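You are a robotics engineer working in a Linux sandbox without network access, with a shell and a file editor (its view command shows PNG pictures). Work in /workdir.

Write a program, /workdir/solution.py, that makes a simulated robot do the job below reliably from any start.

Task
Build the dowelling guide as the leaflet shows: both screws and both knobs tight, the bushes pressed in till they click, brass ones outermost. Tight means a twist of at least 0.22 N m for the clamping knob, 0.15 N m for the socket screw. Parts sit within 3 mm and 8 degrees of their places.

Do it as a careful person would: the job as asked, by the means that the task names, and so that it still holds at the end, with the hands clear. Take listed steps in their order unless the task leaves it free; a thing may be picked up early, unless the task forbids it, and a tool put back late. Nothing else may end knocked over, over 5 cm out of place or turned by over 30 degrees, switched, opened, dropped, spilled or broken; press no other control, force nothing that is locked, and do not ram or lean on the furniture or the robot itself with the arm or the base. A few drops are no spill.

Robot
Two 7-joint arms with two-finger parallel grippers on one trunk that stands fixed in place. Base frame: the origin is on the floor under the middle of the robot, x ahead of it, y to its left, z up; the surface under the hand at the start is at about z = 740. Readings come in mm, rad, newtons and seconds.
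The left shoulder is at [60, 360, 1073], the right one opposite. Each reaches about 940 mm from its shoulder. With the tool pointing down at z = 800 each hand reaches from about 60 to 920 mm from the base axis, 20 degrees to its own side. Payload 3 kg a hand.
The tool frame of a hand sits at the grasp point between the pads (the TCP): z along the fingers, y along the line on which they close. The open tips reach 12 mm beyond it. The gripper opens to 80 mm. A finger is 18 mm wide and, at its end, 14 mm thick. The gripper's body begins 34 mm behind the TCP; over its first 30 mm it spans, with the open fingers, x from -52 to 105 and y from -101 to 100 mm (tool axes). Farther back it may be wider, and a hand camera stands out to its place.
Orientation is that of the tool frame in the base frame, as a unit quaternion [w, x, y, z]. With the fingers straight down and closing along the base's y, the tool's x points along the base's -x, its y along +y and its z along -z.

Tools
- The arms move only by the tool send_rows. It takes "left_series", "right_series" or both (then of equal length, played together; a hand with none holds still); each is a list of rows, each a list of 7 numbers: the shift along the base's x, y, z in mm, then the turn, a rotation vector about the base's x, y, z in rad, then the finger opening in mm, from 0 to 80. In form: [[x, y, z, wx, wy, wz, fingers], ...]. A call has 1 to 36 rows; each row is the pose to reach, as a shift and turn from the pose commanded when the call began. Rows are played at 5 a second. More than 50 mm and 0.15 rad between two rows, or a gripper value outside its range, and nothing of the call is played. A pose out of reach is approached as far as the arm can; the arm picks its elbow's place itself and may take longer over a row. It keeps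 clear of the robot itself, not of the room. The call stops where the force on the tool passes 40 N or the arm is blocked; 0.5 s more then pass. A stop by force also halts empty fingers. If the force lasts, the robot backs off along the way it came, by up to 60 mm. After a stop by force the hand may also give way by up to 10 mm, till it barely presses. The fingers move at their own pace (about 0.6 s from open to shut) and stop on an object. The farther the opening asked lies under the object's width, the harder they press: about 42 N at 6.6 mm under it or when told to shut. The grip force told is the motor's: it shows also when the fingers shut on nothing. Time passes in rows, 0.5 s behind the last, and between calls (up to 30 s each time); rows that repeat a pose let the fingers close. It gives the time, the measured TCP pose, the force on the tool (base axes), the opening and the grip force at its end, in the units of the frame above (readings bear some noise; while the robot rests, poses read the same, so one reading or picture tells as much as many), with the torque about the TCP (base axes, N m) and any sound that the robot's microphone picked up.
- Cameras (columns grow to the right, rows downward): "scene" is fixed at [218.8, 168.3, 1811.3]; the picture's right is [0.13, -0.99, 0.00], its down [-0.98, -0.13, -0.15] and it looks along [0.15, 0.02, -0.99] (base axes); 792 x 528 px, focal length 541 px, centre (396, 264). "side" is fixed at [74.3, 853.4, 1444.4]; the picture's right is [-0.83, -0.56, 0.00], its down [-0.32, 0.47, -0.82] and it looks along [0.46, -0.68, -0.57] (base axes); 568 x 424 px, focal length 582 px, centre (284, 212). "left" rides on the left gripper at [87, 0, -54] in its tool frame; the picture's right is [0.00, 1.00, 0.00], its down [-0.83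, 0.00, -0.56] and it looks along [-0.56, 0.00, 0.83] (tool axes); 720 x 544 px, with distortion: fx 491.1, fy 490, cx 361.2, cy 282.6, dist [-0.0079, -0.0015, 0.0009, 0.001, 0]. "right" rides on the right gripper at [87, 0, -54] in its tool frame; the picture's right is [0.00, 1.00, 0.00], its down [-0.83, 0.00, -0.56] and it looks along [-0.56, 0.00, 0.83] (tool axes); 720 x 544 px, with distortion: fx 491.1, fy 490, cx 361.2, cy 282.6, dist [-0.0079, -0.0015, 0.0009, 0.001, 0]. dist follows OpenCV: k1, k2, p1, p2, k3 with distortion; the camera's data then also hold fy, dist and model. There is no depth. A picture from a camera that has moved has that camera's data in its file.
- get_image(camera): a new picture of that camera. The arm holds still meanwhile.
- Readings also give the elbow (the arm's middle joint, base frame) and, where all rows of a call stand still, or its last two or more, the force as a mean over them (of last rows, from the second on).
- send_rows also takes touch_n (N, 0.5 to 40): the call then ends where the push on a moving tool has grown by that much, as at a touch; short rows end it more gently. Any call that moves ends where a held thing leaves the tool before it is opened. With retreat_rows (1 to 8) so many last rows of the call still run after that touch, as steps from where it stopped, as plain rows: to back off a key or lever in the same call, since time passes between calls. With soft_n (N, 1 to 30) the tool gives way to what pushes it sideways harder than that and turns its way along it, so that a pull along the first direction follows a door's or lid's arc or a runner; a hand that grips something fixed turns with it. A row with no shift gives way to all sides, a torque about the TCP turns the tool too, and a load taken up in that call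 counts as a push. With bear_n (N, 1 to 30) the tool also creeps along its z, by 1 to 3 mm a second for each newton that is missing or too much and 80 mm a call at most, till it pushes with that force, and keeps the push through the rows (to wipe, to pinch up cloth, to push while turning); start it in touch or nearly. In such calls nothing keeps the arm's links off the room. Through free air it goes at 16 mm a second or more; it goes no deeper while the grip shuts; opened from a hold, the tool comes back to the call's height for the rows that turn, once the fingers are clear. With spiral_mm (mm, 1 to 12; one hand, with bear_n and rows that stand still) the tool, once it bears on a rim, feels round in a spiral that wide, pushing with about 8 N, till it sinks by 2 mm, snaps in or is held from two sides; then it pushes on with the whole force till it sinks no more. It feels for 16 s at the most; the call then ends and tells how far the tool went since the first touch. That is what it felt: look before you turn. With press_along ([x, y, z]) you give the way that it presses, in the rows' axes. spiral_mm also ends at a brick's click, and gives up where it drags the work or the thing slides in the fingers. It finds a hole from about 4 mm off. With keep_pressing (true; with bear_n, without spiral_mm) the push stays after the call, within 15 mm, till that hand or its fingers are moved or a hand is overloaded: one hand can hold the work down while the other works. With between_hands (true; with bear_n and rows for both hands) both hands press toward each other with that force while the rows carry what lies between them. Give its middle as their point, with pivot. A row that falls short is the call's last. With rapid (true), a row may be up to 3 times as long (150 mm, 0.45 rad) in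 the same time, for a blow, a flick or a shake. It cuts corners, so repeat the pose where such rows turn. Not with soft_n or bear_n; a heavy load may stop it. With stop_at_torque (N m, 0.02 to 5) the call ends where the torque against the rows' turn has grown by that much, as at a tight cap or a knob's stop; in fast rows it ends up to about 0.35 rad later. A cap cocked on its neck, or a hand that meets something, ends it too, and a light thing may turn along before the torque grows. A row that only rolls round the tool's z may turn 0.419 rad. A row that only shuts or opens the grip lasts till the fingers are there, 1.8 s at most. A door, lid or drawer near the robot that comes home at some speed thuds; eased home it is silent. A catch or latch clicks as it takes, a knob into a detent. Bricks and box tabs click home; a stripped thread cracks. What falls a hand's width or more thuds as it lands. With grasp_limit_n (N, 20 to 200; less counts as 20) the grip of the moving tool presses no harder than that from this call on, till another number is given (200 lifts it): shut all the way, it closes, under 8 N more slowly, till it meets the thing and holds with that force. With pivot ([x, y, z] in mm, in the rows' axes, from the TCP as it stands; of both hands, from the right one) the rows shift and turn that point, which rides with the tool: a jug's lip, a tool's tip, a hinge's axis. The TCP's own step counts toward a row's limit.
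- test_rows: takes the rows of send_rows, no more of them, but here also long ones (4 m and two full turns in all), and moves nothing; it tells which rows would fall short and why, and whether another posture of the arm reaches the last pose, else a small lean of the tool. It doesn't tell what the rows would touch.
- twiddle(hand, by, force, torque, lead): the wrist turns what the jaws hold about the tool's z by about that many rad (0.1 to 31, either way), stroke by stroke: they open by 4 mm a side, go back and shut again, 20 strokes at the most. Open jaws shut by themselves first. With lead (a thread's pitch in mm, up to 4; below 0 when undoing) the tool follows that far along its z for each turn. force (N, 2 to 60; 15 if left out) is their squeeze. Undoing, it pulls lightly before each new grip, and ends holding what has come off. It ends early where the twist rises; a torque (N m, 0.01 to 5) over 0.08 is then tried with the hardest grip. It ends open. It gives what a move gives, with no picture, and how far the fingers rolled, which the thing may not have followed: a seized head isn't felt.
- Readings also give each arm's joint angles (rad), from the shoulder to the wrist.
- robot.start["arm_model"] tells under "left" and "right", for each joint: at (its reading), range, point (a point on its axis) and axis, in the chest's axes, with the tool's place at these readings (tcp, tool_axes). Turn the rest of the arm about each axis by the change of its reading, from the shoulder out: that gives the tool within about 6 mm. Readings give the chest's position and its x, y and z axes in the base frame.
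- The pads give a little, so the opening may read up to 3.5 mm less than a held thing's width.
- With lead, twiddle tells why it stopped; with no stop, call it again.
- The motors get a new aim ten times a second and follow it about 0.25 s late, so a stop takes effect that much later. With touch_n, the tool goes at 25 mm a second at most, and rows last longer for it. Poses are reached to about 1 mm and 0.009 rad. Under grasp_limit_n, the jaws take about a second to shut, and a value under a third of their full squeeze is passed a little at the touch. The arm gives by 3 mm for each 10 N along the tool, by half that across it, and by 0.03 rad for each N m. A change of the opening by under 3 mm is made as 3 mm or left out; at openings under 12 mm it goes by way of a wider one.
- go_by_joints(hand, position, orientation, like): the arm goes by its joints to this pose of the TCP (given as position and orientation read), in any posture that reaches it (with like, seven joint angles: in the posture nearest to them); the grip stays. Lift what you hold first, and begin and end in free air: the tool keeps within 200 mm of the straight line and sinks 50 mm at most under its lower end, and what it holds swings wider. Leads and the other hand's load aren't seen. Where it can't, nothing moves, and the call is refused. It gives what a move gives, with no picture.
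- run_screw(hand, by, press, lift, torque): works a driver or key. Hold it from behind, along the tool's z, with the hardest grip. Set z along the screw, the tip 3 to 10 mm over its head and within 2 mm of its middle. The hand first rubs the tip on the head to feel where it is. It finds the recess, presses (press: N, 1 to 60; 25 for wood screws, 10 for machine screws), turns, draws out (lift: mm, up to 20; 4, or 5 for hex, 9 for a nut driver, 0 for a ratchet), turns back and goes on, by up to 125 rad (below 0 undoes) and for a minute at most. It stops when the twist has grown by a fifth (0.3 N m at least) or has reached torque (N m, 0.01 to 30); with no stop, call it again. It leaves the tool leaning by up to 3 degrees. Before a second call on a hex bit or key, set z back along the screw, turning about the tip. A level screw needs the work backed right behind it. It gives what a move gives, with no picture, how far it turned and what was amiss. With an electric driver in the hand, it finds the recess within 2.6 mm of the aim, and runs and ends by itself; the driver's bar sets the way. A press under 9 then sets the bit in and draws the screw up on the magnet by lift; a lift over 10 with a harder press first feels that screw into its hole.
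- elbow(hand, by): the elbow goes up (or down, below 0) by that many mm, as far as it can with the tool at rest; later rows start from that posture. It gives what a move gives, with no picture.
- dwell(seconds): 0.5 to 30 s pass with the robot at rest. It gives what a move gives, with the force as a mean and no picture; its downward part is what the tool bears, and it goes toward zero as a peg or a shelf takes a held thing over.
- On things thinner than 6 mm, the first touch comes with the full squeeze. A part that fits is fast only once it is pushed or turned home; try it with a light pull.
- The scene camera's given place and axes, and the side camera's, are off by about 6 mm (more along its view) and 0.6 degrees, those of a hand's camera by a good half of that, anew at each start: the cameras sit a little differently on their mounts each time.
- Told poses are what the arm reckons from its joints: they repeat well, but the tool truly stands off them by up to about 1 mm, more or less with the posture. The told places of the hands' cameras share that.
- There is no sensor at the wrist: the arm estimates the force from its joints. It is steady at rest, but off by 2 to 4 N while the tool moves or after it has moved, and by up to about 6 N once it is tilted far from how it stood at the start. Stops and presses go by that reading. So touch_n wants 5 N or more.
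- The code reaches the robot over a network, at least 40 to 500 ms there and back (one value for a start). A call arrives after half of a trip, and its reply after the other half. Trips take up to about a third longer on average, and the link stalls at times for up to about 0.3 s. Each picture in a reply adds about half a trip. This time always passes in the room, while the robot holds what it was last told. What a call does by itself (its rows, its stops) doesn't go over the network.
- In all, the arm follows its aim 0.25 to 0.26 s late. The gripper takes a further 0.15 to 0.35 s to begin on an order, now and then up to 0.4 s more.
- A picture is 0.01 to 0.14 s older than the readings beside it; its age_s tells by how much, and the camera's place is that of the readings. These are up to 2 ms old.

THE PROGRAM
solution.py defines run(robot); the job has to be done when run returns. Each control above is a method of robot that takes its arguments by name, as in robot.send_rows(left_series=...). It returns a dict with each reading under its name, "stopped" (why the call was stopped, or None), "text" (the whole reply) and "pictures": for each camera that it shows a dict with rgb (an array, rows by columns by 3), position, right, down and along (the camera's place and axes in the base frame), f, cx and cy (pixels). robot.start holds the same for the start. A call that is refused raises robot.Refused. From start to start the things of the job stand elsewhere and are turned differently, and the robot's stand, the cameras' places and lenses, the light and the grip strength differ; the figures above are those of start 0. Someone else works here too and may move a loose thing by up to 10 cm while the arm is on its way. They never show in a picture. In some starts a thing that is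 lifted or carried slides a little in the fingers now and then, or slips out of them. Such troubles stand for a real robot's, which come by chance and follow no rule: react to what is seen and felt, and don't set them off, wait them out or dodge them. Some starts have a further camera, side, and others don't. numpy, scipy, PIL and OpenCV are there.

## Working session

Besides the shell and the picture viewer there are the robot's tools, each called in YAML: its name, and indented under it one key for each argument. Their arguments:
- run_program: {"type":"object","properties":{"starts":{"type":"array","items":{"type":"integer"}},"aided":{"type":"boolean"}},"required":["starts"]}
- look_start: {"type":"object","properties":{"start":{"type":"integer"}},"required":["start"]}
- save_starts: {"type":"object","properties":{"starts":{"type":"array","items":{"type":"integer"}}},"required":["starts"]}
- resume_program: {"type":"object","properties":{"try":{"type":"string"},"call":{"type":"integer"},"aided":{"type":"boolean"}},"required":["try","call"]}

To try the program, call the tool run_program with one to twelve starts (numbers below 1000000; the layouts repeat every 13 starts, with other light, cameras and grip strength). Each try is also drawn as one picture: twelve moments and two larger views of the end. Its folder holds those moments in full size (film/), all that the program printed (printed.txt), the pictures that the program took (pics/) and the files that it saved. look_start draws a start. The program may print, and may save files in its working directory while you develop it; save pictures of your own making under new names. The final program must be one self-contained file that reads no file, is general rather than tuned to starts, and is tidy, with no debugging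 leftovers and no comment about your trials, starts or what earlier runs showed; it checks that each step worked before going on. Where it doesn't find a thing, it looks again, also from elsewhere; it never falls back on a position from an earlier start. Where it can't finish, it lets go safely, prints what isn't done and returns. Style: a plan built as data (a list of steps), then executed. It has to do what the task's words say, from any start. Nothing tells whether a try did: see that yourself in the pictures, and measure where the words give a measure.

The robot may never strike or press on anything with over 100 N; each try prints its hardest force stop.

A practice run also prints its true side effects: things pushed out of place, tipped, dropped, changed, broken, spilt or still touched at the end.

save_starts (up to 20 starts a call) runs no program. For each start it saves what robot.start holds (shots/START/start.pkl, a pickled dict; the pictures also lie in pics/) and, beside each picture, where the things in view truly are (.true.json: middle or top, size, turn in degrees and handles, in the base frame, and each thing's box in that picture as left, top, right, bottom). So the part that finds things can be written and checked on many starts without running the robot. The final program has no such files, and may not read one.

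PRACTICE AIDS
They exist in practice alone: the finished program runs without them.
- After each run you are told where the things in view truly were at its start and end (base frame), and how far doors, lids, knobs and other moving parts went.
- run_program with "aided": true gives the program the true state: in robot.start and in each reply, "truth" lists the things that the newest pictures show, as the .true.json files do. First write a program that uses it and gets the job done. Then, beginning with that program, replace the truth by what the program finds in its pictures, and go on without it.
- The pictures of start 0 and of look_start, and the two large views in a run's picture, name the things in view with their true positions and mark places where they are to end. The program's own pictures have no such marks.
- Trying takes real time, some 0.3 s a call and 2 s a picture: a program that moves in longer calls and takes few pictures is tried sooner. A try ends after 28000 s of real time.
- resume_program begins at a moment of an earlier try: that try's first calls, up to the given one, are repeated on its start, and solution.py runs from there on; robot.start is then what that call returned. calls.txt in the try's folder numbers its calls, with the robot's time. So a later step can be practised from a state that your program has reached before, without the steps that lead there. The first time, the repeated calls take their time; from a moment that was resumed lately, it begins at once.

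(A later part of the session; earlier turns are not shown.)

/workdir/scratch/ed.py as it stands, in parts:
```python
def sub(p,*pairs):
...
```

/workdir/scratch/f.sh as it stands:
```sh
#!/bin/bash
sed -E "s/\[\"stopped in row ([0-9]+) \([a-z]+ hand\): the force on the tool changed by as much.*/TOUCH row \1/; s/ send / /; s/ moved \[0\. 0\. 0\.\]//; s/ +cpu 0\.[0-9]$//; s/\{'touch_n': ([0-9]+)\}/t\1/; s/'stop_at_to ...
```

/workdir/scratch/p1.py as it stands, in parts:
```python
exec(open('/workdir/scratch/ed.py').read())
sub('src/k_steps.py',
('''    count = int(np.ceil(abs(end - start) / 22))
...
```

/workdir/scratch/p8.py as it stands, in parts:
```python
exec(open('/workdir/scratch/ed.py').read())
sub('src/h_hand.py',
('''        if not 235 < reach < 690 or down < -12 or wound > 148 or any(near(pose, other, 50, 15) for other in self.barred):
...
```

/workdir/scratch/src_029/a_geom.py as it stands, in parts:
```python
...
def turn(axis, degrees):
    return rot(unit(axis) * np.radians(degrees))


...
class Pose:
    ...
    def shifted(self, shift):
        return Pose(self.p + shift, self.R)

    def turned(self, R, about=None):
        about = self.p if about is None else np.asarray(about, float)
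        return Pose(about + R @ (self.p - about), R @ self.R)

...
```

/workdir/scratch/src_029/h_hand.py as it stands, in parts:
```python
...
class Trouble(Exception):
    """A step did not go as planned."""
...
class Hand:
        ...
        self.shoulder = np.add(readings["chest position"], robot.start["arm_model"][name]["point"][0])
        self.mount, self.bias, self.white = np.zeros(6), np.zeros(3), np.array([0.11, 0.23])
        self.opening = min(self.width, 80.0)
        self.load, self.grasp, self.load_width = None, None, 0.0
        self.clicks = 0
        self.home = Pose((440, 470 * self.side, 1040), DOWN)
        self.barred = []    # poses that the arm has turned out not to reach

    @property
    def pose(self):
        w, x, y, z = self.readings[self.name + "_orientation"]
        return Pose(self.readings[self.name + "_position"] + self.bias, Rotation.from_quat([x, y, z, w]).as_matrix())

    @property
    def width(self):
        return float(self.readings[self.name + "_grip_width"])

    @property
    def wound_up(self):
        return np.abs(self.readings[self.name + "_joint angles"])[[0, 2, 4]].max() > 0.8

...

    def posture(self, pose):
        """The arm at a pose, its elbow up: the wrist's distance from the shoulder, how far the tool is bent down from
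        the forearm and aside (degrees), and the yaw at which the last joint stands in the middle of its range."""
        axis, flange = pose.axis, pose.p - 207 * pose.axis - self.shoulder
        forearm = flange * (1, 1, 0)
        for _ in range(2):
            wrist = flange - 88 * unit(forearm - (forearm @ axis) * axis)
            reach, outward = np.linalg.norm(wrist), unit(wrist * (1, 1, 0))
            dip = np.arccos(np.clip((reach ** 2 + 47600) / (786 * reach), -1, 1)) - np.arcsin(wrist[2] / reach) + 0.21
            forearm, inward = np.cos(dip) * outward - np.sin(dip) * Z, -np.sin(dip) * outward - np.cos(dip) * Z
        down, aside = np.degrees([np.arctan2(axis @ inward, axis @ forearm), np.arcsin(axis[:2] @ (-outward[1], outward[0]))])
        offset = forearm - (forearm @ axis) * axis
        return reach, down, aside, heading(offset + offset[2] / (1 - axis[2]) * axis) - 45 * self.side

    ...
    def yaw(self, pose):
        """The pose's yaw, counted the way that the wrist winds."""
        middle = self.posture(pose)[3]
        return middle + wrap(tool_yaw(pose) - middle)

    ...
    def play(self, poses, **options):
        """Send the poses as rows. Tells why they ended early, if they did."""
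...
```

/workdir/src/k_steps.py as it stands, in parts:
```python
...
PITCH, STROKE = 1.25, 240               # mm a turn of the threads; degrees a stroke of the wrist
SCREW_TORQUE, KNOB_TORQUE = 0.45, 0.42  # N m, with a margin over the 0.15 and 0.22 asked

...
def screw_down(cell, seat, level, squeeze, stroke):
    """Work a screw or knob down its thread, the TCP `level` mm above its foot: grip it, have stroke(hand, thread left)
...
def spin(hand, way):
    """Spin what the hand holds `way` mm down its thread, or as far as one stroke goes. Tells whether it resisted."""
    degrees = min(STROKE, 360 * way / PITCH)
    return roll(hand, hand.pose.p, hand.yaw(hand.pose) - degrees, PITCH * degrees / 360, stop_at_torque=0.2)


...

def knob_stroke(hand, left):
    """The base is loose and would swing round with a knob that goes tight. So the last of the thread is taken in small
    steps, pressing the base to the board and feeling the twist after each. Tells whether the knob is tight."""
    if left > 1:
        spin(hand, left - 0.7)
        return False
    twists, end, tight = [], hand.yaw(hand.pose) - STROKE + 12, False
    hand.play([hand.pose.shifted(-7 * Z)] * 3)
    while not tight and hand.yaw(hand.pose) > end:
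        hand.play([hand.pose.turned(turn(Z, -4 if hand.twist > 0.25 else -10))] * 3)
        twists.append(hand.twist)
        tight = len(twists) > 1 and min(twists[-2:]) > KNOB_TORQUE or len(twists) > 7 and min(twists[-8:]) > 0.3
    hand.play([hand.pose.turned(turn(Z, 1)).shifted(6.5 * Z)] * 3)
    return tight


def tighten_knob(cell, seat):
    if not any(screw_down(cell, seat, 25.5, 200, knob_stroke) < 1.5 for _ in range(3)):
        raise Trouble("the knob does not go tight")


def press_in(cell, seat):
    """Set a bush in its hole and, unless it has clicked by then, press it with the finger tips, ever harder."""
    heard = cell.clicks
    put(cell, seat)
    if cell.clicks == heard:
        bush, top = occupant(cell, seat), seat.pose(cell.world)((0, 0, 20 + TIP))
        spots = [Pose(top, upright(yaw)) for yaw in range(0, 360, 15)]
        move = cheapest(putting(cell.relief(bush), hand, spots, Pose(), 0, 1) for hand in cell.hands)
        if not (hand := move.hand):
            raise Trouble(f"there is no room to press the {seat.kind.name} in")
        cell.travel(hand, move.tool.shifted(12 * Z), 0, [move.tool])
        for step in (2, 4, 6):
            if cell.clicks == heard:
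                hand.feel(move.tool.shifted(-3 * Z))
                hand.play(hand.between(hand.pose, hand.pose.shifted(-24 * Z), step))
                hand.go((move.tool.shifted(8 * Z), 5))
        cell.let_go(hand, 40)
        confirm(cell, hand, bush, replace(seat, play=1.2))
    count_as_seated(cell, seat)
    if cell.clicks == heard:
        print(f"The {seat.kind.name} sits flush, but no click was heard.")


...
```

```bash
cd /workdir; awk '/^STEP 15/{p=1} p' runs/030_start0/trace.txt | scratch/f.sh 170 | tail -n +38
```

```text
   #251 366.1 l 1  p[460.3, 202.4, 843.8] F[0.0, 0.4, -2.1] T-0.02 w36.5 
left 6.537516716133868
   #252 370.2 l 13 {sat: 0.2} p[460.2, 201.9, 843.0] F[-3.2, 0.0, 0.8] T0.03 w36.5 
   #253 371.4 l 1  p[461.0, 202.0, 842.9] F[1.0, 0.6, -0.5] T0.05 w49.4 
   #254 374.6 l 13  p[460.4, 202.0, 844.2] F[-0.6, 0.2, -0.4] T-0.05 w49.4 
   #255 376.4 l 1  p[460.4, 202.0, 844.0] F[-0.1, 0.3, -0.6] T-0.02 w36.5 
left 5.703333284172946
   #256 380.1 l 13 {sat: 0.2} p[460.3, 202.0, 843.1] F[0.3, 1.3, -0.1] T0.03 w36.5 
   #257 381.1 l 1  p[460.3, 202.0, 843.1] F[0.5, 1.4, 0.0] T0.0 w49.4 
   #258 384.3 l 13  p[460.3, 202.0, 842.2] F[-0.6, 0.5, -1.2] T0.05 w49.4 
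   #259 386.1 l 1  p[460.3, 202.1, 842.2] F[-0.6, 0.3, -1.0] T0.05 w36.6 
left 4.870850049467202
   #260 390.9 l 13 {sat: 0.2} p[460.2, 201.9, 841.3] F[0.3, 0.2, -0.6] T-0.04 w36.6 
   #261 392.1 l 1  p[460.2, 201.9, 841.3] F[0.3, 0.1, -0.5] T-0.01 w49.6 
   #262 395.4 l 13  p[461.1, 202.4, 841.8] F[0.0, 0.7, -1.3] T-0.1 w49.6 
   #263 396.9 l 1  p[460.9, 202.5, 841.8] F[0.3, 0.3, -1.5] T-0.02 w36.6 
left 4.03666661750628
   #264 400.1 l 13 {sat: 0.2} p[460.3, 201.9, 840.8] F[-2.4, -3.5, 0.1] T0.08 w36.6 
   #265 401.2 l 1  p[460.5, 202.1, 840.9] F[-0.4, -0.4, -0.9] T0.04 w49.6 
   #266 404.4 l 13  p[460.9, 202.6, 841.1] F[0.5, 1.0, -0.4] T0.01 w49.6 
   #267 406.1 l 1  p[461.0, 202.5, 841.1] F[0.5, 0.7, -0.1] T0.02 w36.5 
left 3.202155057139756
   #268 409.4 l 13 {sat: 0.2} p[460.6, 201.8, 840.2] F[-0.9, 0.8, -0.1] T0.07 w36.5 
   #269 410.4 l 1  p[460.6, 201.8, 840.2] F[-0.2, 0.3, -0.4] T0.03 w49.4 
   #270 413.7 l 13  p[461.0, 202.3, 839.9] F[-0.1, 0.4, -1.0] T-0.02 w49.4 
   #271 415.4 l 1  p[460.9, 202.9, 839.9] F[0.2, 0.4, -0.9] T-0.02 w36.5 
left 2.368428730479779
   #272 418.6 l 13 {sat: 0.2} p[460.5, 202.4, 838.9] F[-1.1, -2.4, 0.4] T-0.09 w36.5 
   #273 419.9 l 1  p[460.6, 202.4, 838.9] F[1.0, 0.2, -0.8] T-0.01 w49.4 
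   #274 423.1 l 13  p[460.7, 202.1, 839.0] F[0.6, -0.3, -1.6] T-0.01 w49.4 
   #275 424.9 l 1  p[460.8, 202.2, 839.0] F[1.1, -0.4, -1.3] T-0.02 w36.6 
left 1.534246936287226
   #276 425.8 l 13 {sat: 0.2} p[460.9, 202.2, 839.0] F[-0.4, -0.3, -1.8] T-0.07 w36.6 ['stopped in row 2 TORQUE
   #277 427.0 l 1  p[460.9, 202.2, 839.0] F[-0.3, 0.3, -1.9] T-0.06 w49.6 
   #278 428.2 l 3  p[461.0, 202.0, 839.3] F[0.8, -0.7, -1.6] T0.0 w49.6 
   #279 430.0 l 1  p[460.8, 202.1, 839.1] F[0.4, -0.5, -1.4] T-0.01 w36.6 
left 1.5326958967316922
   #280 431.1 l 13 {sat: 0.2} p[460.7, 202.1, 839.1] F[0.6, 0.9, -1.2] T0.03 w36.6 ['stopped in row 3 TORQUE
   #281 432.3 l 1  p[460.7, 202.1, 839.1] F[0.3, 0.2, -1.2] T-0.02 w49.6 
   #282 433.5 l 3  p[460.7, 202.1, 839.1] F[0.3, -0.1, -1.2] T-0.02 w49.6 
   #283 435.3 l 1  p[460.8, 202.1, 839.1] F[0.7, -0.1, -0.9] T0.01 w36.6 
left 1.5270430240282051
   #284 438.9 l 13 {sat: 0.2} p[460.9, 202.8, 838.5] F[-1.3, 1.4, 0.3] T-0.03 w36.6 
   #285 440.1 l 1  p[460.9, 202.7, 838.4] F[-0.9, 0.1, -0.3] T-0.01 w49.6 
   #286 443.5 l 13  p[460.7, 202.3, 838.6] F[-0.4, -0.3, -1.1] T0.01 w49.6 
   #287 445.2 l 1  p[460.6, 202.4, 838.6] F[0.1, 0.0, -0.8] T-0.04 w36.5 
left 0.6984941732416805
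   #288 446.4 l 3  p[460.7, 202.3, 838.6] F[-5.4, 2.3, 17.2] T-0.08 w36.5 
   #289 447.7 l 3  p[460.8, 202.3, 838.5] F[-5.9, 1.9, 16.1] T-0.1 w36.5 
   #290 448.9 l 3  p[460.9, 202.3, 838.5] F[-5.3, 2.2, 16.8] T-0.06 w36.5 
   #291 450.2 l 3  p[460.9, 202.3, 838.4] F[-3.5, 3.0, 16.2] T0.1 w36.5 
   #292 451.4 l 3  p[460.9, 202.3, 838.4] F[-2.2, 2.8, 16.6] T-0.11 w36.5 
   #293 452.6 l 3  p[461.0, 202.3, 838.4] F[-2.2, 1.7, 16.3] T0.04 w36.5 
   #294 453.9 l 3  p[461.0, 202.3, 838.3] F[-4.0, 2.6, 17.1] T-0.05 w36.5 
   #295 455.1 l 3  p[461.1, 202.3, 838.3] F[-3.3, 2.0, 17.0] T-0.05 w36.5 
   #296 456.3 l 3  p[461.2, 202.3, 838.3] F[-2.2, 3.6, 17.2] T-0.09 w36.5 
   #297 457.6 l 3  p[461.2, 202.3, 838.2] F[-3.0, 2.7, 17.0] T0.0 w36.5 
   #298 458.8 l 3  p[461.3, 202.3, 838.2] F[-4.2, 2.8, 17.5] T-0.06 w36.5 
   #299 460.0 l 3  p[461.4, 202.3, 838.1] F[-3.2, 2.7, 17.1] T-0.08 w36.5 
   #300 461.3 l 3  p[461.5, 202.3, 838.1] F[-4.2, 2.7, 17.4] T-0.13 w36.5 
   #301 462.5 l 3  p[461.6, 202.2, 838.1] F[-2.2, 2.1, 18.1] T0.01 w36.5 
   #302 463.7 l 3  p[461.8, 202.2, 838.0] F[-2.2, 3.7, 18.0] T-0.03 w36.5 
   #303 464.9 l 3  p[461.9, 202.2, 838.0] F[-3.4, 3.6, 17.9] T-0.03 w36.5 
   #304 466.2 l 3  p[461.9, 202.1, 838.0] F[-0.7, 4.0, 19.4] T-0.12 w36.5 
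   #305 467.4 l 3  p[462.0, 202.1, 837.9] F[-1.3, 1.1, 16.6] T0.06 w36.5 
   #306 468.6 l 3  p[462.5, 202.1, 837.9] F[-1.5, 3.0, 18.8] T-0.04 w36.5 
   #307 469.9 l 3  p[462.6, 202.0, 837.8] F[-0.7, 4.1, 18.2] T-0.09 w36.5 
   #308 471.1 l 3  p[462.7, 202.0, 837.8] F[-1.9, 2.9, 19.4] T0.04 w36.5 
   #309 472.4 l 3  p[462.7, 201.9, 837.8] F[-0.4, 2.8, 19.9] T-0.08 w36.5 
   #310 473.6 l 3  p[462.8, 201.8, 837.7] F[-1.6, 3.3, 20.8] T-0.01 w36.5 
   #311 474.8 l 3  p[462.8, 201.7, 837.7] F[-0.8, 1.8, 17.1] T-0.14 w36.5 
   #312 476.1 l 3  p[461.5, 201.8, 837.5] F[2.5, 0.1, -0.3] T-0.05 w36.5 
   #313 477.1 l 1  p[460.4, 201.6, 837.5] F[-0.8, -0.5, -0.7] T-0.11 w49.4 
   #314 479.9 l 11  p[460.7, 202.4, 837.8] F[-0.1, -0.2, -1.6] T0.0 w49.4 
   #315 481.6 l 1  p[460.8, 202.2, 837.9] F[0.0, -0.5, -1.4] T-0.05 w36.5 
left -0.09503668605909266
   #316 482.9 l 3  p[460.8, 202.2, 837.9] F[-5.6, 2.5, 16.9] T-0.07 w36.5 
   #317 484.1 l 3  p[461.0, 202.2, 837.8] F[-6.8, 0.9, 16.6] T0.14 w36.5 
   #318 485.4 l 3  p[461.1, 202.1, 837.8] F[-2.7, 2.4, 18.0] T-0.08 w36.5 
   #319 486.6 l 3  p[461.1, 202.1, 837.8] F[-3.1, 3.5, 17.0] T-0.03 w36.5 
   #320 487.8 l 3  p[461.2, 202.0, 837.7] F[-2.8, 4.0, 18.7] T-0.04 w36.5 
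   #321 489.1 l 3  p[461.3, 202.0, 837.4] F[-2.8, 2.6, 17.0] T-0.06 w36.5 
   #322 490.3 l 3  p[461.3, 202.0, 837.3] F[-3.5, 2.7, 18.2] T0.05 w36.5 
   #323 491.5 l 3  p[461.4, 201.9, 837.3] F[-4.3, 2.0, 18.8] T-0.06 w36.5 
   #324 492.7 l 3  p[461.5, 201.9, 837.3] F[-2.5, 2.8, 18.7] T-0.03 w36.5 
   #325 494.0 l 3  p[461.5, 201.8, 837.2] F[-2.6, 2.8, 19.1] T-0.12 w36.5 
   #326 495.2 l 3  p[461.6, 201.8, 837.2] F[-3.2, 1.2, 18.2] T-0.08 w36.5 
   #327 496.5 l 3  p[461.7, 201.8, 837.1] F[-3.4, -0.1, 17.7] T-0.12 w36.5 
   #328 497.7 l 3  p[461.7, 201.8, 837.1] F[-3.1, -0.2, 18.0] T-0.01 w36.5 
   #329 498.9 l 3  p[461.8, 201.8, 837.1] F[-3.8, 0.2, 18.0] T-0.02 w36.5 
   #330 500.2 l 3  p[461.8, 201.8, 837.0] F[-3.5, 0.9, 19.5] T-0.01 w36.5 
   #331 501.4 l 3  p[462.1, 201.8, 837.0] F[-3.5, 0.1, 18.9] T-0.04 w36.5 
   #332 502.6 l 3  p[462.1, 201.8, 836.9] F[-3.2, -0.5, 17.0] T-0.01 w36.5 
   #333 504.0 l 3  p[462.2, 201.8, 836.9] F[-1.7, -0.4, 16.5] T0.01 w36.5 
   #334 505.2 l 3  p[462.2, 201.9, 836.9] F[-1.7, -0.1, 16.9] T-0.1 w36.5 
   #335 506.4 l 3  p[462.2, 201.9, 836.8] F[0.8, 0.5, 17.6] T0.04 w36.5 
   #336 507.6 l 3  p[462.3, 201.9, 836.8] F[0.2, 0.7, 17.1] T0.04 w36.5 
   #337 509.0 l 3  p[462.3, 201.9, 836.7] F[-0.6, 0.6, 16.8] T0.29 w36.5 
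   #338 510.2 l 3  p[462.3, 201.9, 836.7] F[0.7, 0.7, 17.7] T0.19 w36.5 
   #339 511.4 l 3  p[462.3, 201.8, 836.7] F[0.0, 2.4, 18.5] T0.35 w36.5 
   #340 pic 1 left knob_stroke
TRUTH -194.8 [{'centre': [482.0, 116.0, 788.0], 'yaw': -90.0}, {'centre': [462.0, 202.0, 825.0], 'yaw': -14.0}, {'centre': [287.0, 197.0, 765.0], 'yaw': -164.0}]
   #341 512.9 l 3  p[462.3, 201.8, 836.7] F[1.0, -0.3, 17.3] T0.37 w36.5 
   #342 pic 2 left knob_stroke
TRUTH -198.8 [{'centre': [482.0, 116.0, 788.0], 'yaw': -90.0}, {'centre': [462.0, 202.0, 825.0], 'yaw': -18.0}, {'centre': [287.0, 197.0, 765.0], 'yaw': -164.0}]
   #343 514.3 l 3  p[462.4, 201.9, 836.7] F[1.2, 1.0, 18.3] T0.56 w36.5 
   #344 pic 3 left knob_stroke
TRUTH -202.5 [{'centre': [482.0, 116.0, 788.0], 'yaw': -90.0}, {'centre': [462.0, 202.0, 825.0], 'yaw': -22.0}, {'centre': [287.0, 197.0, 765.0], 'yaw': -164.0}]
   #345 515.8 l 3  p[460.7, 202.2, 837.0] F[2.8, -0.3, -0.7] T0.28 w36.5 
   #346 517.0 l 1  p[460.6, 202.2, 837.0] F[0.4, 1.5, -0.4] T-0.03 w49.4 
   #347 520.2 l 13  p[460.4, 202.1, 837.6] F[1.0, -0.2, -1.1] T-0.02 w49.4 
   #348 522.0 l 1  p[460.4, 202.0, 837.6] F[0.7, -1.2, -0.3] T-0.05 w36.6 
left -0.8970220754889553
   #349 523.2 l 3  p[460.5, 202.0, 837.6] F[-5.6, 1.0, 16.2] T-0.04 w36.6 
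   #350 524.5 l 3  p[460.7, 202.0, 837.5] F[-7.0, 1.6, 18.3] T0.75 w36.6 
   #351 pic 4 left knob_stroke
TRUTH 29.0 [{'centre': [481.0, 116.0, 788.0], 'yaw': -90.0}, {'centre': [461.0, 202.0, 825.0], 'yaw': -31.0}, {'centre': [287.0, 197.0, 765.0], 'yaw': -164.0}]
   #352 526.0 l 3  p[461.2, 202.0, 837.5] F[-4.3, -0.6, 14.8] T0.63 w36.6 
   #353 pic 5 left knob_stroke
TRUTH 25.0 [{'centre': [481.0, 116.0, 788.0], 'yaw': -90.0}, {'centre': [461.0, 202.0, 825.0], 'yaw': -34.0}, {'centre': [287.0, 197.0, 765.0], 'yaw': -164.0}]
   #354 527.4 l 3  p[461.4, 202.1, 837.4] F[-2.8, 2.4, 15.0] T0.75 w36.6 
   #355 pic 6 left knob_stroke
TRUTH 20.9 [{'centre': [481.0, 116.0, 788.0], 'yaw': -90.0}, {'centre': [461.0, 202.0, 825.0], 'yaw': -38.0}, {'centre': [287.0, 197.0, 765.0], 'yaw': -164.0}]
   #356 528.8 l 3  p[461.5, 202.0, 837.4] F[-2.2, 1.7, 14.8] T0.79 w36.6 
   #357 pic 7 left knob_stroke
TRUTH 17.2 [{'centre': [481.0, 116.0, 788.0], 'yaw': -90.0}, {'centre': [462.0, 202.0, 825.0], 'yaw': -42.0}, {'centre': [287.0, 197.0, 765.0], 'yaw': -164.0}]
   #358 530.2 l 3  p[461.7, 202.1, 837.3] F[-2.9, 0.9, 16.3] T0.77 w36.6 
   #359 pic 8 left knob_stroke
TRUTH 13.6 [{'centre': [481.0, 116.0, 788.0], 'yaw': -90.0}, {'centre': [462.0, 202.0, 825.0], 'yaw': -45.0}, {'centre': [287.0, 197.0, 765.0], 'yaw': -164.0}]
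   #360 531.7 l 3  p[461.8, 202.0, 837.0] F[-1.6, 1.5, 14.0] T0.98 w36.6 
   #361 pic 9 left knob_stroke
TRUTH 9.4 [{'centre': [481.0, 116.0, 788.0], 'yaw': -90.0}, {'centre': [462.0, 202.0, 825.0], 'yaw': -49.0}, {'centre': [287.0, 197.0, 765.0], 'yaw': -164.0}]
   #362 533.1 l 3  p[461.9, 202.0, 836.9] F[-2.5, 1.0, 17.2] T0.92 w36.6 
   #363 pic 10 left knob_stroke
TRUTH 5.4 [{'centre': [481.0, 116.0, 788.0], 'yaw': -91.0}, {'centre': [462.0, 202.0, 825.0], 'yaw': -53.0}, {'centre': [287.0, 197.0, 765.0], 'yaw': -164.0}]
   #364 534.5 l 3  p[460.8, 202.3, 837.0] F[1.4, 0.3, 1.1] T0.1 w36.6 
   #365 535.6 l 1  p[460.6, 202.3, 837.0] F[1.1, 0.5, -1.3] T-0.04 w49.8 
   #366 537.2 l 5  p[460.7, 202.5, 882.2] F[1.1, -0.2, -1.8] T-0.1 w49.8 
   #367 pic 11 left thread_left
refit True base [479.  115.9 788. ] yaw -1.0 tilt 0.0 err[ 0.  -0.1 -0. ] yaw -91.0 tilt 0 moved [-2.4  0.6 -0. ] [0.89]
thread_left -0.44 knob [460.6 202.1 824.6] yaw 6.6 tilt 0.0 err[-0.4  0.1 -0.4] yaw -54.0 tilt 0 [0.88, 0.89, 0.6, 0.24]
PRINT The dowelling guide is built.
```

```bash
cd /workdir && python3 - <<'E'
exec(open('/workdir/scratch/ed.py').read())
sub('src/k_steps.py',
(('def knob_stroke','def press_in'),'''def tighten_knob(cell, seat):
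    """Spin a knob down its stud. The loose base would swing round with it as it goes tight, so take the last of the
    thread in small steps, pressing the base to the board and feeling the twist after each."""
    idle, twists = [], [0.0, 0.0]

    def stroke(hand, left):
        idle.append(hand.twist)
        if left > 1:
            spin(hand, left - 0.7)
            return False
        end, tight = hand.yaw(hand.pose) - STROKE + 12, False
        hand.play([hand.pose.shifted(-7 * Z)] * 3)
        while not tight and hand.yaw(hand.pose) > end and hand.push > 8:
            hand.play([hand.pose.turned(turn(Z, -10))] * 3)
            twists.append(hand.twist - np.median(idle))
            tight = np.mean(twists[-3:]) > KNOB_TORQUE
        hand.play([hand.pose.turned(turn(Z, 1)).shifted(6.5 * Z)] * 3)
        return tight

    if screw_down(cell, seat, 25.5, 200, stroke) > 1.5:
        raise Trouble("the knob is stuck above the washer")


'''),('SCREW_TORQUE, KNOB_TORQUE = 0.45, 0.42','SCREW_TORQUE, KNOB_TORQUE = 0.45, 0.36'))
sub('src/h_hand.py',('''    def posture(self, pose):''','''    @property
    def push(self):
        return float(self.readings[self.name + "_force"][2])

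    def posture(self, pose):'''))
E
for s in 53 57 58; do echo "=== $s"; awk '/^STEP 15/{p=1} p&&/PRINT/{q=1} q' runs/029_start$s/trace.txt | grep -vE '^   #' | head -45 | scratch/f.sh 170; done
```

```text
=== 53
PRINT tighten a knob: the knob is not to be seen in its place
survey 
      work board [489.5  65.2 746. ] yaw -0.0 tilt 0.0 
      stand [ 564.6 -125.8  763. ] yaw -90.4 tilt 0.0 
      washer rest [569.9 250.2 759. ] yaw -89.9 tilt 0.0 err[-0.1  0.2 -0. ] yaw 0.0 tilt 0
      stop bar [591.4  33.7 784. ] yaw -9.1 tilt 0.0 err[-0.6 -0.3 -0. ] yaw -99.0 tilt 0
      hex key [ 629.4 -126.9  809.5] yaw -179.2 tilt 1.9 
      knob [558.2 126.6 824.4] yaw 27.2 tilt 0.0 err[-0.8 -0.4 -0.6] yaw 147.0 tilt 0
      knob [530.4 -43.1 825. ] yaw 116.2 tilt 0.0 err[-0.6 -0.1 -0. ] yaw 137.0 tilt 0
      brass bush [ 447.1 -148.7  761.9] yaw 0.4 tilt 0.0 err[-0.9  0.3 -0.1] yaw -112.0 tilt 0
      brass bush [646.5 -37.6 761.9] yaw 1.5 tilt 0.0 err[-0.5  0.4 -0.1] yaw -90.0 tilt 0
      washer [530.8 -42.7 811. ] yaw -69.2 tilt 0.0 err[-0.2  0.3 -0. ] yaw -156.0 tilt 0
      washer [558.1 125.9 811. ] yaw -54.1 tilt 0.0 err[-0.9 -0.1 -0. ] yaw -145.0 tilt 180
      screw [598.8  79.2 785.7] yaw 141.6 tilt 0.0 err[-0.2  0.2  0.7] yaw -108.0 tilt 0
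      spacer [557.8 126.2 789. ] yaw -9.9 tilt 0.0 err[-1.2  0.2 -0. ] yaw -9.0 tilt 0
      spacer [530.2 -43.1 789. ] yaw -9.3 tilt 0.0 err[-0.8 -0.1 -0. ] yaw 81.0 tilt 0
      steel bush [283.2 143.4 749.9] yaw -179.9 tilt 180.0 err[ 0.2  0.4 -0.1] yaw 68.0 tilt 180
      steel bush [313.  297.9 752.9] yaw -52.9 tilt 0.0 err[ 0.  -0.1 -0.1] yaw -65.0 tilt 0
      screw [584.2 -11.6 785.1] yaw 138.1 tilt 0.0 err[-0.8  0.4  0.1] yaw -138.0 tilt 0
      guide plate [544.6  41.8 805. ] yaw -9.3 tilt 0.0 err[-0.4 -0.2 -0. ] yaw -99.0 tilt 0
      base [564.   38.6 788. ] yaw -9.3 tilt 0.0 err[ 0.   0.6 -0. ] yaw -99.0 tilt 0  [1.01, 0.95, 0.95, 0.93, 0.93, 0.93] cpu 6.6
refit True base [564.9  38.  788. ] yaw -9.5 tilt 0.0 err[ 0.9  0.  -0. ] yaw -99.0 tilt 0 moved [ 0.8 -0.5 -0. ] [0.81]
thread_left RAISED [0.81, 0.24, 0.28, 0.29, 0.29]
PRINT tighten a knob: the knob is not to be seen in its place
survey 
      work board [489.5  65.2 746. ] yaw -0.0 tilt 0.0 
      stand [ 564.6 -125.8  763. ] yaw -90.4 tilt 0.0 
      washer rest [569.9 250.2 759. ] yaw -89.9 tilt 0.0 
      stop bar [591.6  34.2 784. ] yaw -9.0 tilt 0.0 err[-0.4  0.2 -0. ] yaw -99.0 tilt 0
      hex key [ 629.4 -126.9  809.5] yaw -179.2 tilt 1.9 
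      knob [558.2 127.  824.4] yaw 27.3 tilt 0.0 err[-0.8 -0.  -0.6] yaw 147.0 tilt 0
      knob [530.7 -42.7 825. ] yaw 116.3 tilt 0.0 err[-0.3  0.3 -0. ] yaw 137.0 tilt 0
      brass bush [ 447.1 -148.7  761.9] yaw 0.4 tilt 0.0 err[-0.9  0.3 -0.1] yaw -112.0 tilt 0
      brass bush [646.5 -37.6 761.9] yaw 1.5 tilt 0.0 err[-0.5  0.4 -0.1] yaw -90.0 tilt 0
      washer [531.1 -42.4 811. ] yaw -69.1 tilt 0.0 err[ 0.1  0.6 -0. ] yaw -156.0 tilt 0
      washer [558.1 126.3 811. ] yaw -54.0 tilt 0.0 err[-0.9  0.3 -0. ] yaw -145.0 tilt 180
      screw [598.9  79.7 785.7] yaw 141.7 tilt 0.0 err[-0.1  0.7  0.7] yaw -108.0 tilt 0
      spacer [557.8 126.6 789. ] yaw -9.8 tilt 0.0 err[-1.2  0.6 -0. ] yaw -9.0 tilt 0
      spacer [530.5 -42.8 789. ] yaw -9.3 tilt 0.0 err[-0.5  0.2 -0. ] yaw 81.0 tilt 0
      steel bush [283.2 143.4 749.9] yaw -179.9 tilt 180.0 err[ 0.2  0.4 -0.1] yaw 68.0 tilt 180
      steel bush [313.  297.9 752.9] yaw -52.9 tilt 0.0 err[ 0.  -0.1 -0.1] yaw -65.0 tilt 0
      screw [584.4 -11.2 785.1] yaw 138.2 tilt 0.0 err[-0.6  0.8  0.1] yaw -138.0 tilt 0
      guide plate [544.8  42.1 805. ] yaw -9.2 tilt 0.0 err[-0.2  0.1 -0. ] yaw -99.0 tilt 0
      base [564.2  38.9 788. ] yaw -9.2 tilt 0.0 err[ 0.2  0.9 -0. ] yaw -99.0 tilt 0  [0.97, 1.04, 0.99, 0.99, 0.62, 1.02] cpu 3.9
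refit True base [564.6  37.9 788. ] yaw -9.5 tilt 0.0 err[ 0.6 -0.1 -0. ] yaw -99.0 tilt 0 moved [ 0.4 -1.  -0. ] [0.84]
=== 57
PRINT tighten a knob: the knob is not to be seen in its place
survey 
      work board [489.9  65.  746. ] yaw -180.0 tilt 0.0 
      stand [ 566.  -125.9  763. ] yaw -90.5 tilt 0.0 
      guide plate [542.5 232.1 805. ] yaw -20.6 tilt 0.0 err[-0.5  0.1  0. ] yaw 69.0 tilt 0
      stop bar [497.7 248.4 784. ] yaw -20.3 tilt 0.0 err[ 0.7 -0.6  0. ] yaw 70.0 tilt 0
      hex key [ 631.6 -126.4  810. ] yaw 0.1 tilt 0.0 
      knob [446.9 -91.7 765. ] yaw 39.7 tilt 0.0 err[-0.1  0.3 -0. ] yaw 100.0 tilt 0
      knob [512.3 151.1 825. ] yaw 92.5 tilt 0.0 err[-0.7  0.1  0. ] yaw 114.0 tilt 0
      brass bush [672.8   2.4 752.9] yaw 1.1 tilt 0.0 err[-0.2  0.4 -0.1] yaw -97.0 tilt 0
      brass bush [284.7  60.7 749.9] yaw -179.4 tilt 180.0 err[ 0.7 -0.3 -0.1] yaw -109.0 tilt 180
      washer [572.6 311.9 811. ] yaw 84.6 tilt 0.0 err[-0.4 -1.1  0. ] yaw -4.0 tilt 0
      washer [512.9 150.5 811. ] yaw 84.8 tilt 0.0 err[ 0.9 -0.5  0. ] yaw -14.0 tilt 0
      steel bush [338.  -17.7 761.9] yaw -0.5 tilt 0.0 err[-0.   0.3 -0.1] yaw 13.0 tilt 0
      screw [481.7 205.3 785.1] yaw -34.7 tilt 0.0 err[-0.3 -0.7  0.1] yaw -70.0 tilt 0
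      screw [513.8 291.8 784.8] yaw -41.9 tilt 0.0 err[-0.2 -0.2 -0.2] yaw 35.0 tilt 0
      spacer [573.3 312.5 789. ] yaw 69.3 tilt 0.0 err[ 0.3 -0.5  0. ] yaw 69.0 tilt 0
      spacer [513.  151.2 789. ] yaw -20.0 tilt 0.0 err[ 1.  -0.8  0. ] yaw 70.0 tilt 0
      base [523.9 238.6 788. ] yaw 159.4 tilt 0.0 err[-0.1 -0.4  0. ] yaw 70.0 tilt 0
      washer rest [634.3 258.8 759. ] yaw -78.8 tilt 0.0 
      steel bush [581.7 233.8 761.3] yaw -0.6 tilt 0.4 err[ 0.7 -0.2 -0.7] yaw -141.0 tilt 0  [0.39, 0.35, 0.46, 0.58, 1.09, 0.72] cpu 8.3
refit True base [523.9 238.5 788. ] yaw 159.5 tilt 0.0 err[-0.1 -0.5  0. ] yaw 70.0 tilt 0 moved [ 0.1 -0.1 -0. ] [0.81]
thread_left RAISED [0.81, 0.25, 0.29, 0.37, 0.28]
PRINT tighten a knob: the knob is not to be seen in its place
survey 
      work board [489.9  65.  746. ] yaw -180.0 tilt 0.0 
      stand [ 566.  -125.9  763. ] yaw -90.5 tilt 0.0 
      guide plate [542.6 232.  805. ] yaw -20.6 tilt 0.0 err[-0.4  0.   0. ] yaw 69.0 tilt 0
      stop bar [497.7 248.3 784. ] yaw -20.2 tilt 0.0 err[ 0.7 -0.7  0. ] yaw 70.0 tilt 0
      hex key [ 631.6 -126.4  810. ] yaw 0.1 tilt 0.0 
      knob [446.9 -91.7 765. ] yaw 39.7 tilt 0.0 err[-0.1  0.3 -0. ] yaw 100.0 tilt 0
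      knob [512.5 151.  825. ] yaw 92.6 tilt 0.0 err[-0.5 -0.   0. ] yaw 114.0 tilt 0
      brass bush [672.8   2.4 752.9] yaw 1.1 tilt 0.0 err[-0.2  0.4 -0.1] yaw -97.0 tilt 0
      brass bush [284.7  60.7 749.9] yaw -179.4 tilt 180.0 err[ 0.7 -0.3 -0.1] yaw -109.0 tilt 180
      washer [572.6 311.8 811. ] yaw 84.7 tilt 0.0 err[-0.4 -1.2  0. ] yaw -4.0 tilt 0
      washer [513.1 150.4 811. ] yaw 84.8 tilt 0.0 err[ 1.1 -0.6  0. ] yaw -14.0 tilt 0
      steel bush [338.  -17.7 761.9] yaw -0.5 tilt 0.0 err[-0.   0.3 -0.1] yaw 13.0 tilt 0
      screw [481.8 205.2 785.1] yaw -34.7 tilt 0.0 err[-0.2 -0.8  0.1] yaw -70.0 tilt 0
      screw [513.8 291.6 784.8] yaw -41.8 tilt 0.0 err[-0.2 -0.4 -0.2] yaw 35.0 tilt 0
      spacer [573.3 312.4 789. ] yaw 69.3 tilt 0.0 err[ 0.3 -0.6  0. ] yaw 69.0 tilt 0
      spacer [513.2 151.1 789. ] yaw -19.9 tilt 0.0 err[ 1.2 -0.9  0. ] yaw 70.0 tilt 0
      base [523.9 238.5 788. ] yaw 159.5 tilt 0.0 err[-0.1 -0.5  0. ] yaw 70.0 tilt 0
      washer rest [634.3 258.8 759. ] yaw -78.8 tilt 0.0 
      steel bush [581.7 233.8 761.3] yaw -0.6 tilt 0.4 err[ 0.7 -0.2 -0.7] yaw -141.0 tilt 0  [1.06, 0.98, 0.98, 0.97, 1.14, 1.05] cpu 3.8
refit True base [524.1 238.6 788. ] yaw 159.4 tilt 0.0 err[ 0.1 -0.4  0. ] yaw 70.0 tilt 0 moved [ 0.2  0.1 -0. ] [0.83]
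=== 58
PRINT tighten a knob: the knob is not to be seen in its place
inspect False steel bush [296.8 -96.9 752.6] yaw 161.3 tilt 86.1 err[ -44.2 -274.9   -9.4] yaw -83.0 tilt 0 [0.41, 0.37, 0.31, 0.48, 0.29, 0.33] cpu 1.5
survey 
      work board [489.8 -35.3 746. ] yaw -180.0 tilt 0.0 err[-1.2  0.7 -1. ] yaw -90.0 tilt 0
      stand [ 565.6 -227.1  763. ] yaw -90.0 tilt 0.0 
      guide plate [527.5 136.2 805. ] yaw -9.2 tilt 0.0 err[-0.5  0.2 -0. ] yaw 81.0 tilt 0
      stop bar [480.1 143.6 784. ] yaw 171.0 tilt 0.0 err[ 0.1 -0.4 -0. ] yaw 81.0 tilt 0
      hex key [ 627.3 -226.4  809.6] yaw -179.5 tilt 4.6 
      knob [ 311.9 -114.5  756. ] yaw 32.0 tilt 0.0 err[-0.1 -0.5  0. ] yaw -88.0 tilt 0
      knob [513.8  50.6 825. ] yaw 108.2 tilt 0.0 err[-0.2 -0.4 -0. ] yaw -123.0 tilt 0
      washer [540.4 220.7 811. ] yaw 36.0 tilt 0.0 err[-0.6 -0.3 -0. ] yaw -53.0 tilt 0
      washer [513.7  50.4 811. ] yaw 66.6 tilt 0.0 err[-0.3 -0.6 -0. ] yaw -34.0 tilt 0
      screw [472.7  97.4 785. ] yaw 89.9 tilt 0.0 err[-0.3 -0.6 -0. ] yaw 114.0 tilt 0
      spacer [514.   51.3 789. ] yaw 171.1 tilt 0.0 err[-0.   0.3 -0. ] yaw -9.0 tilt 0
      spacer [540.7 220.7 789. ] yaw -98.9 tilt 0.0 err[-0.3 -0.3 -0. ] yaw -99.0 tilt 0
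      screw [487.3 189.1 785.1] yaw 119.6 tilt 0.0 err[0.3 0.1 0.1] yaw 24.0 tilt 0
      base [507.5 138.7 788. ] yaw 171.0 tilt 0.0 err[-0.5 -0.3 -0. ] yaw 81.0 tilt 0
      washer rest [608.  145.6 759. ] yaw -84.9 tilt 0.0 
      brass bush [570.2 175.5 760.7] yaw 1.5 tilt 1.0 err[ 0.2 -0.5 -1.3] yaw 36.0 tilt 0
      brass bush [449.7 257.9 753.2] yaw 54.1 tilt 67.7 err[-2.3 -1.1  4.2] yaw -123.0 tilt 90
      steel bush [341.1 177.5 761.9] yaw -101.4 tilt 0.0 err[ 0.1 -0.5 -0.1] yaw -83.0 tilt 0  [0.41, 0.37, 0.31, 0.48, 0.29, 0.33] cpu 20.1
refit True base [507.5 138.9 788. ] yaw 171.0 tilt 0.0 err[-0.5 -0.1 -0. ] yaw 81.0 tilt 0 moved [-0.   0.2 -0. ] [0.82]
thread_left -0.51 knob [513.8  50.8 824.5] yaw 117.5 tilt 0.0 err[-0.2 -0.2 -0.5] yaw -123.0 tilt 0 [0.97, 0.76, 0.4, 0.31]
refit True base [517.1 139.4 788. ] yaw 165.5 tilt 0.0 err[ 0.1  0.4 -0. ] yaw 76.0 tilt 0 moved [ 9.6  0.4 -0. ] [0.46, 0.89]
thread_left -0.55 knob [514.9  51.1 824.4] yaw 50.9 tilt 0.0 err[-0.1  0.1 -0.6] yaw -129.0 tilt 0 [0.96, 0.95, 0.41, 0.37]
STEP 16 set a knob on its stud call 811 t 1444.6 real 2303
plan_pick cost 1.6 left p[ 311.9 -114.5  766.7] lean 0 yaw -88 held[ 0.   0.  23.7] psi 0 w 37.6 o 49.6
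refit True knob [ 311.9 -113.2  756. ] yaw 32.1 tilt 0.0 err[-0.1  0.8  0. ] yaw -88.0 tilt 0 moved [0.  1.3 0. ] [0.92]
refit_load knob [ 311.6 -113.5  798.8] yaw 32.2 tilt 0.8 err[-0.4  0.5 -0.2] yaw -88.0 tilt 1 grasp [-0.   0.1 18.2] rot 0.5  [0.38, 0.83, 0.46, 0.85]
plan_put cost 0.2 left p[558.  217.4 851.7] lean 1 yaw -15 held[-0.2  0.  31.2] psi 1 w 38 o 50
plan_put cost 0.2 left p[558.  217.4 851.7] lean 1 yaw -15 held[-0.2  0.  31.2] psi 1 w 38 o 50
refit_load knob [558.4 217.9 865.7] yaw 105.8 tilt 1.4 err[ 0.4  0.9 -0.3] yaw -15.0 tilt 1 grasp [-0.1 -0.3 18.3] rot 0.9  [0.81]
refit True base [517.  139.3 788. ] yaw 165.5 tilt 0.0 err[-0.   0.3 -0. ] yaw 76.0 tilt 0 moved [-0.1 -0.1 -0. ] [1.02]
refit_load knob [557.6 216.9 842. ] yaw 105.8 tilt 0.6 err[-0.4  0.9 -0. ] yaw -15.0 tilt 1 grasp [-0.  -0.2 18.6] rot 1.3  [0.91]
refit True base [517.1 139.3 788. ] yaw 165.5 tilt 0.0 err[ 0.1  0.3 -0. ] yaw 76.0 tilt 0 moved [ 0.1  0.  -0. ] [1.0]
refit True base [517.2 139.3 788. ] yaw 165.4 tilt 0.0 err[-0.8  0.3 -0. ] yaw 76.0 tilt 0 moved [ 0.2 -0.1 -0. ] [1.15]
refit True knob [557.8 218.1 832.5] yaw 104.8 tilt 0.0 err[-0.2  0.1  0.5] yaw -15.0 tilt 0 moved [-0.4  0.7  0. ] [0.97]
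STEP 17 tighten a knob call 829 t 1472.3 real 2344
refit True base [517.1 138.7 788. ] yaw 165.3 tilt 0.0 err[-0.9 -0.3 -0. ] yaw 76.0 tilt 0 moved [-0.1 -0.6 -0. ] [0.97]
thread_left 7.50 knob [558.1 216.9 832.5] yaw 105.1 tilt 0.0 err[ 0.1 -1.1  0.5] yaw -15.0 tilt 0 [0.33, 0.34, 0.74, 0.74]
refit False base [517.1 138.7 788. ] yaw 165.3 tilt 0.0 err[-109.9 -125.3    4. ] yaw -130.0 tilt 5 [0.32, 0.33]
thread_left RAISED [0.32, 0.33]
PRINT tighten a knob: the knob is not to be seen in its place
inspect False base [686.1 254.8 776. ] yaw -1.1 tilt 0.0 err[59.1 -9.2 -8. ] yaw -130.0 tilt 5 [0.32, 0.33, 0.32, 0.32, 0.33, 0.32] cpu 3.3
inspect False base [605.9 239.2 776. ] yaw -39.0 tilt 0.0 err[-21.1 -24.8  -8. ] yaw -130.0 tilt 5 [0.28, 0.28, 0.29, 0.28, 0.28, 0.29] cpu 3.5
```

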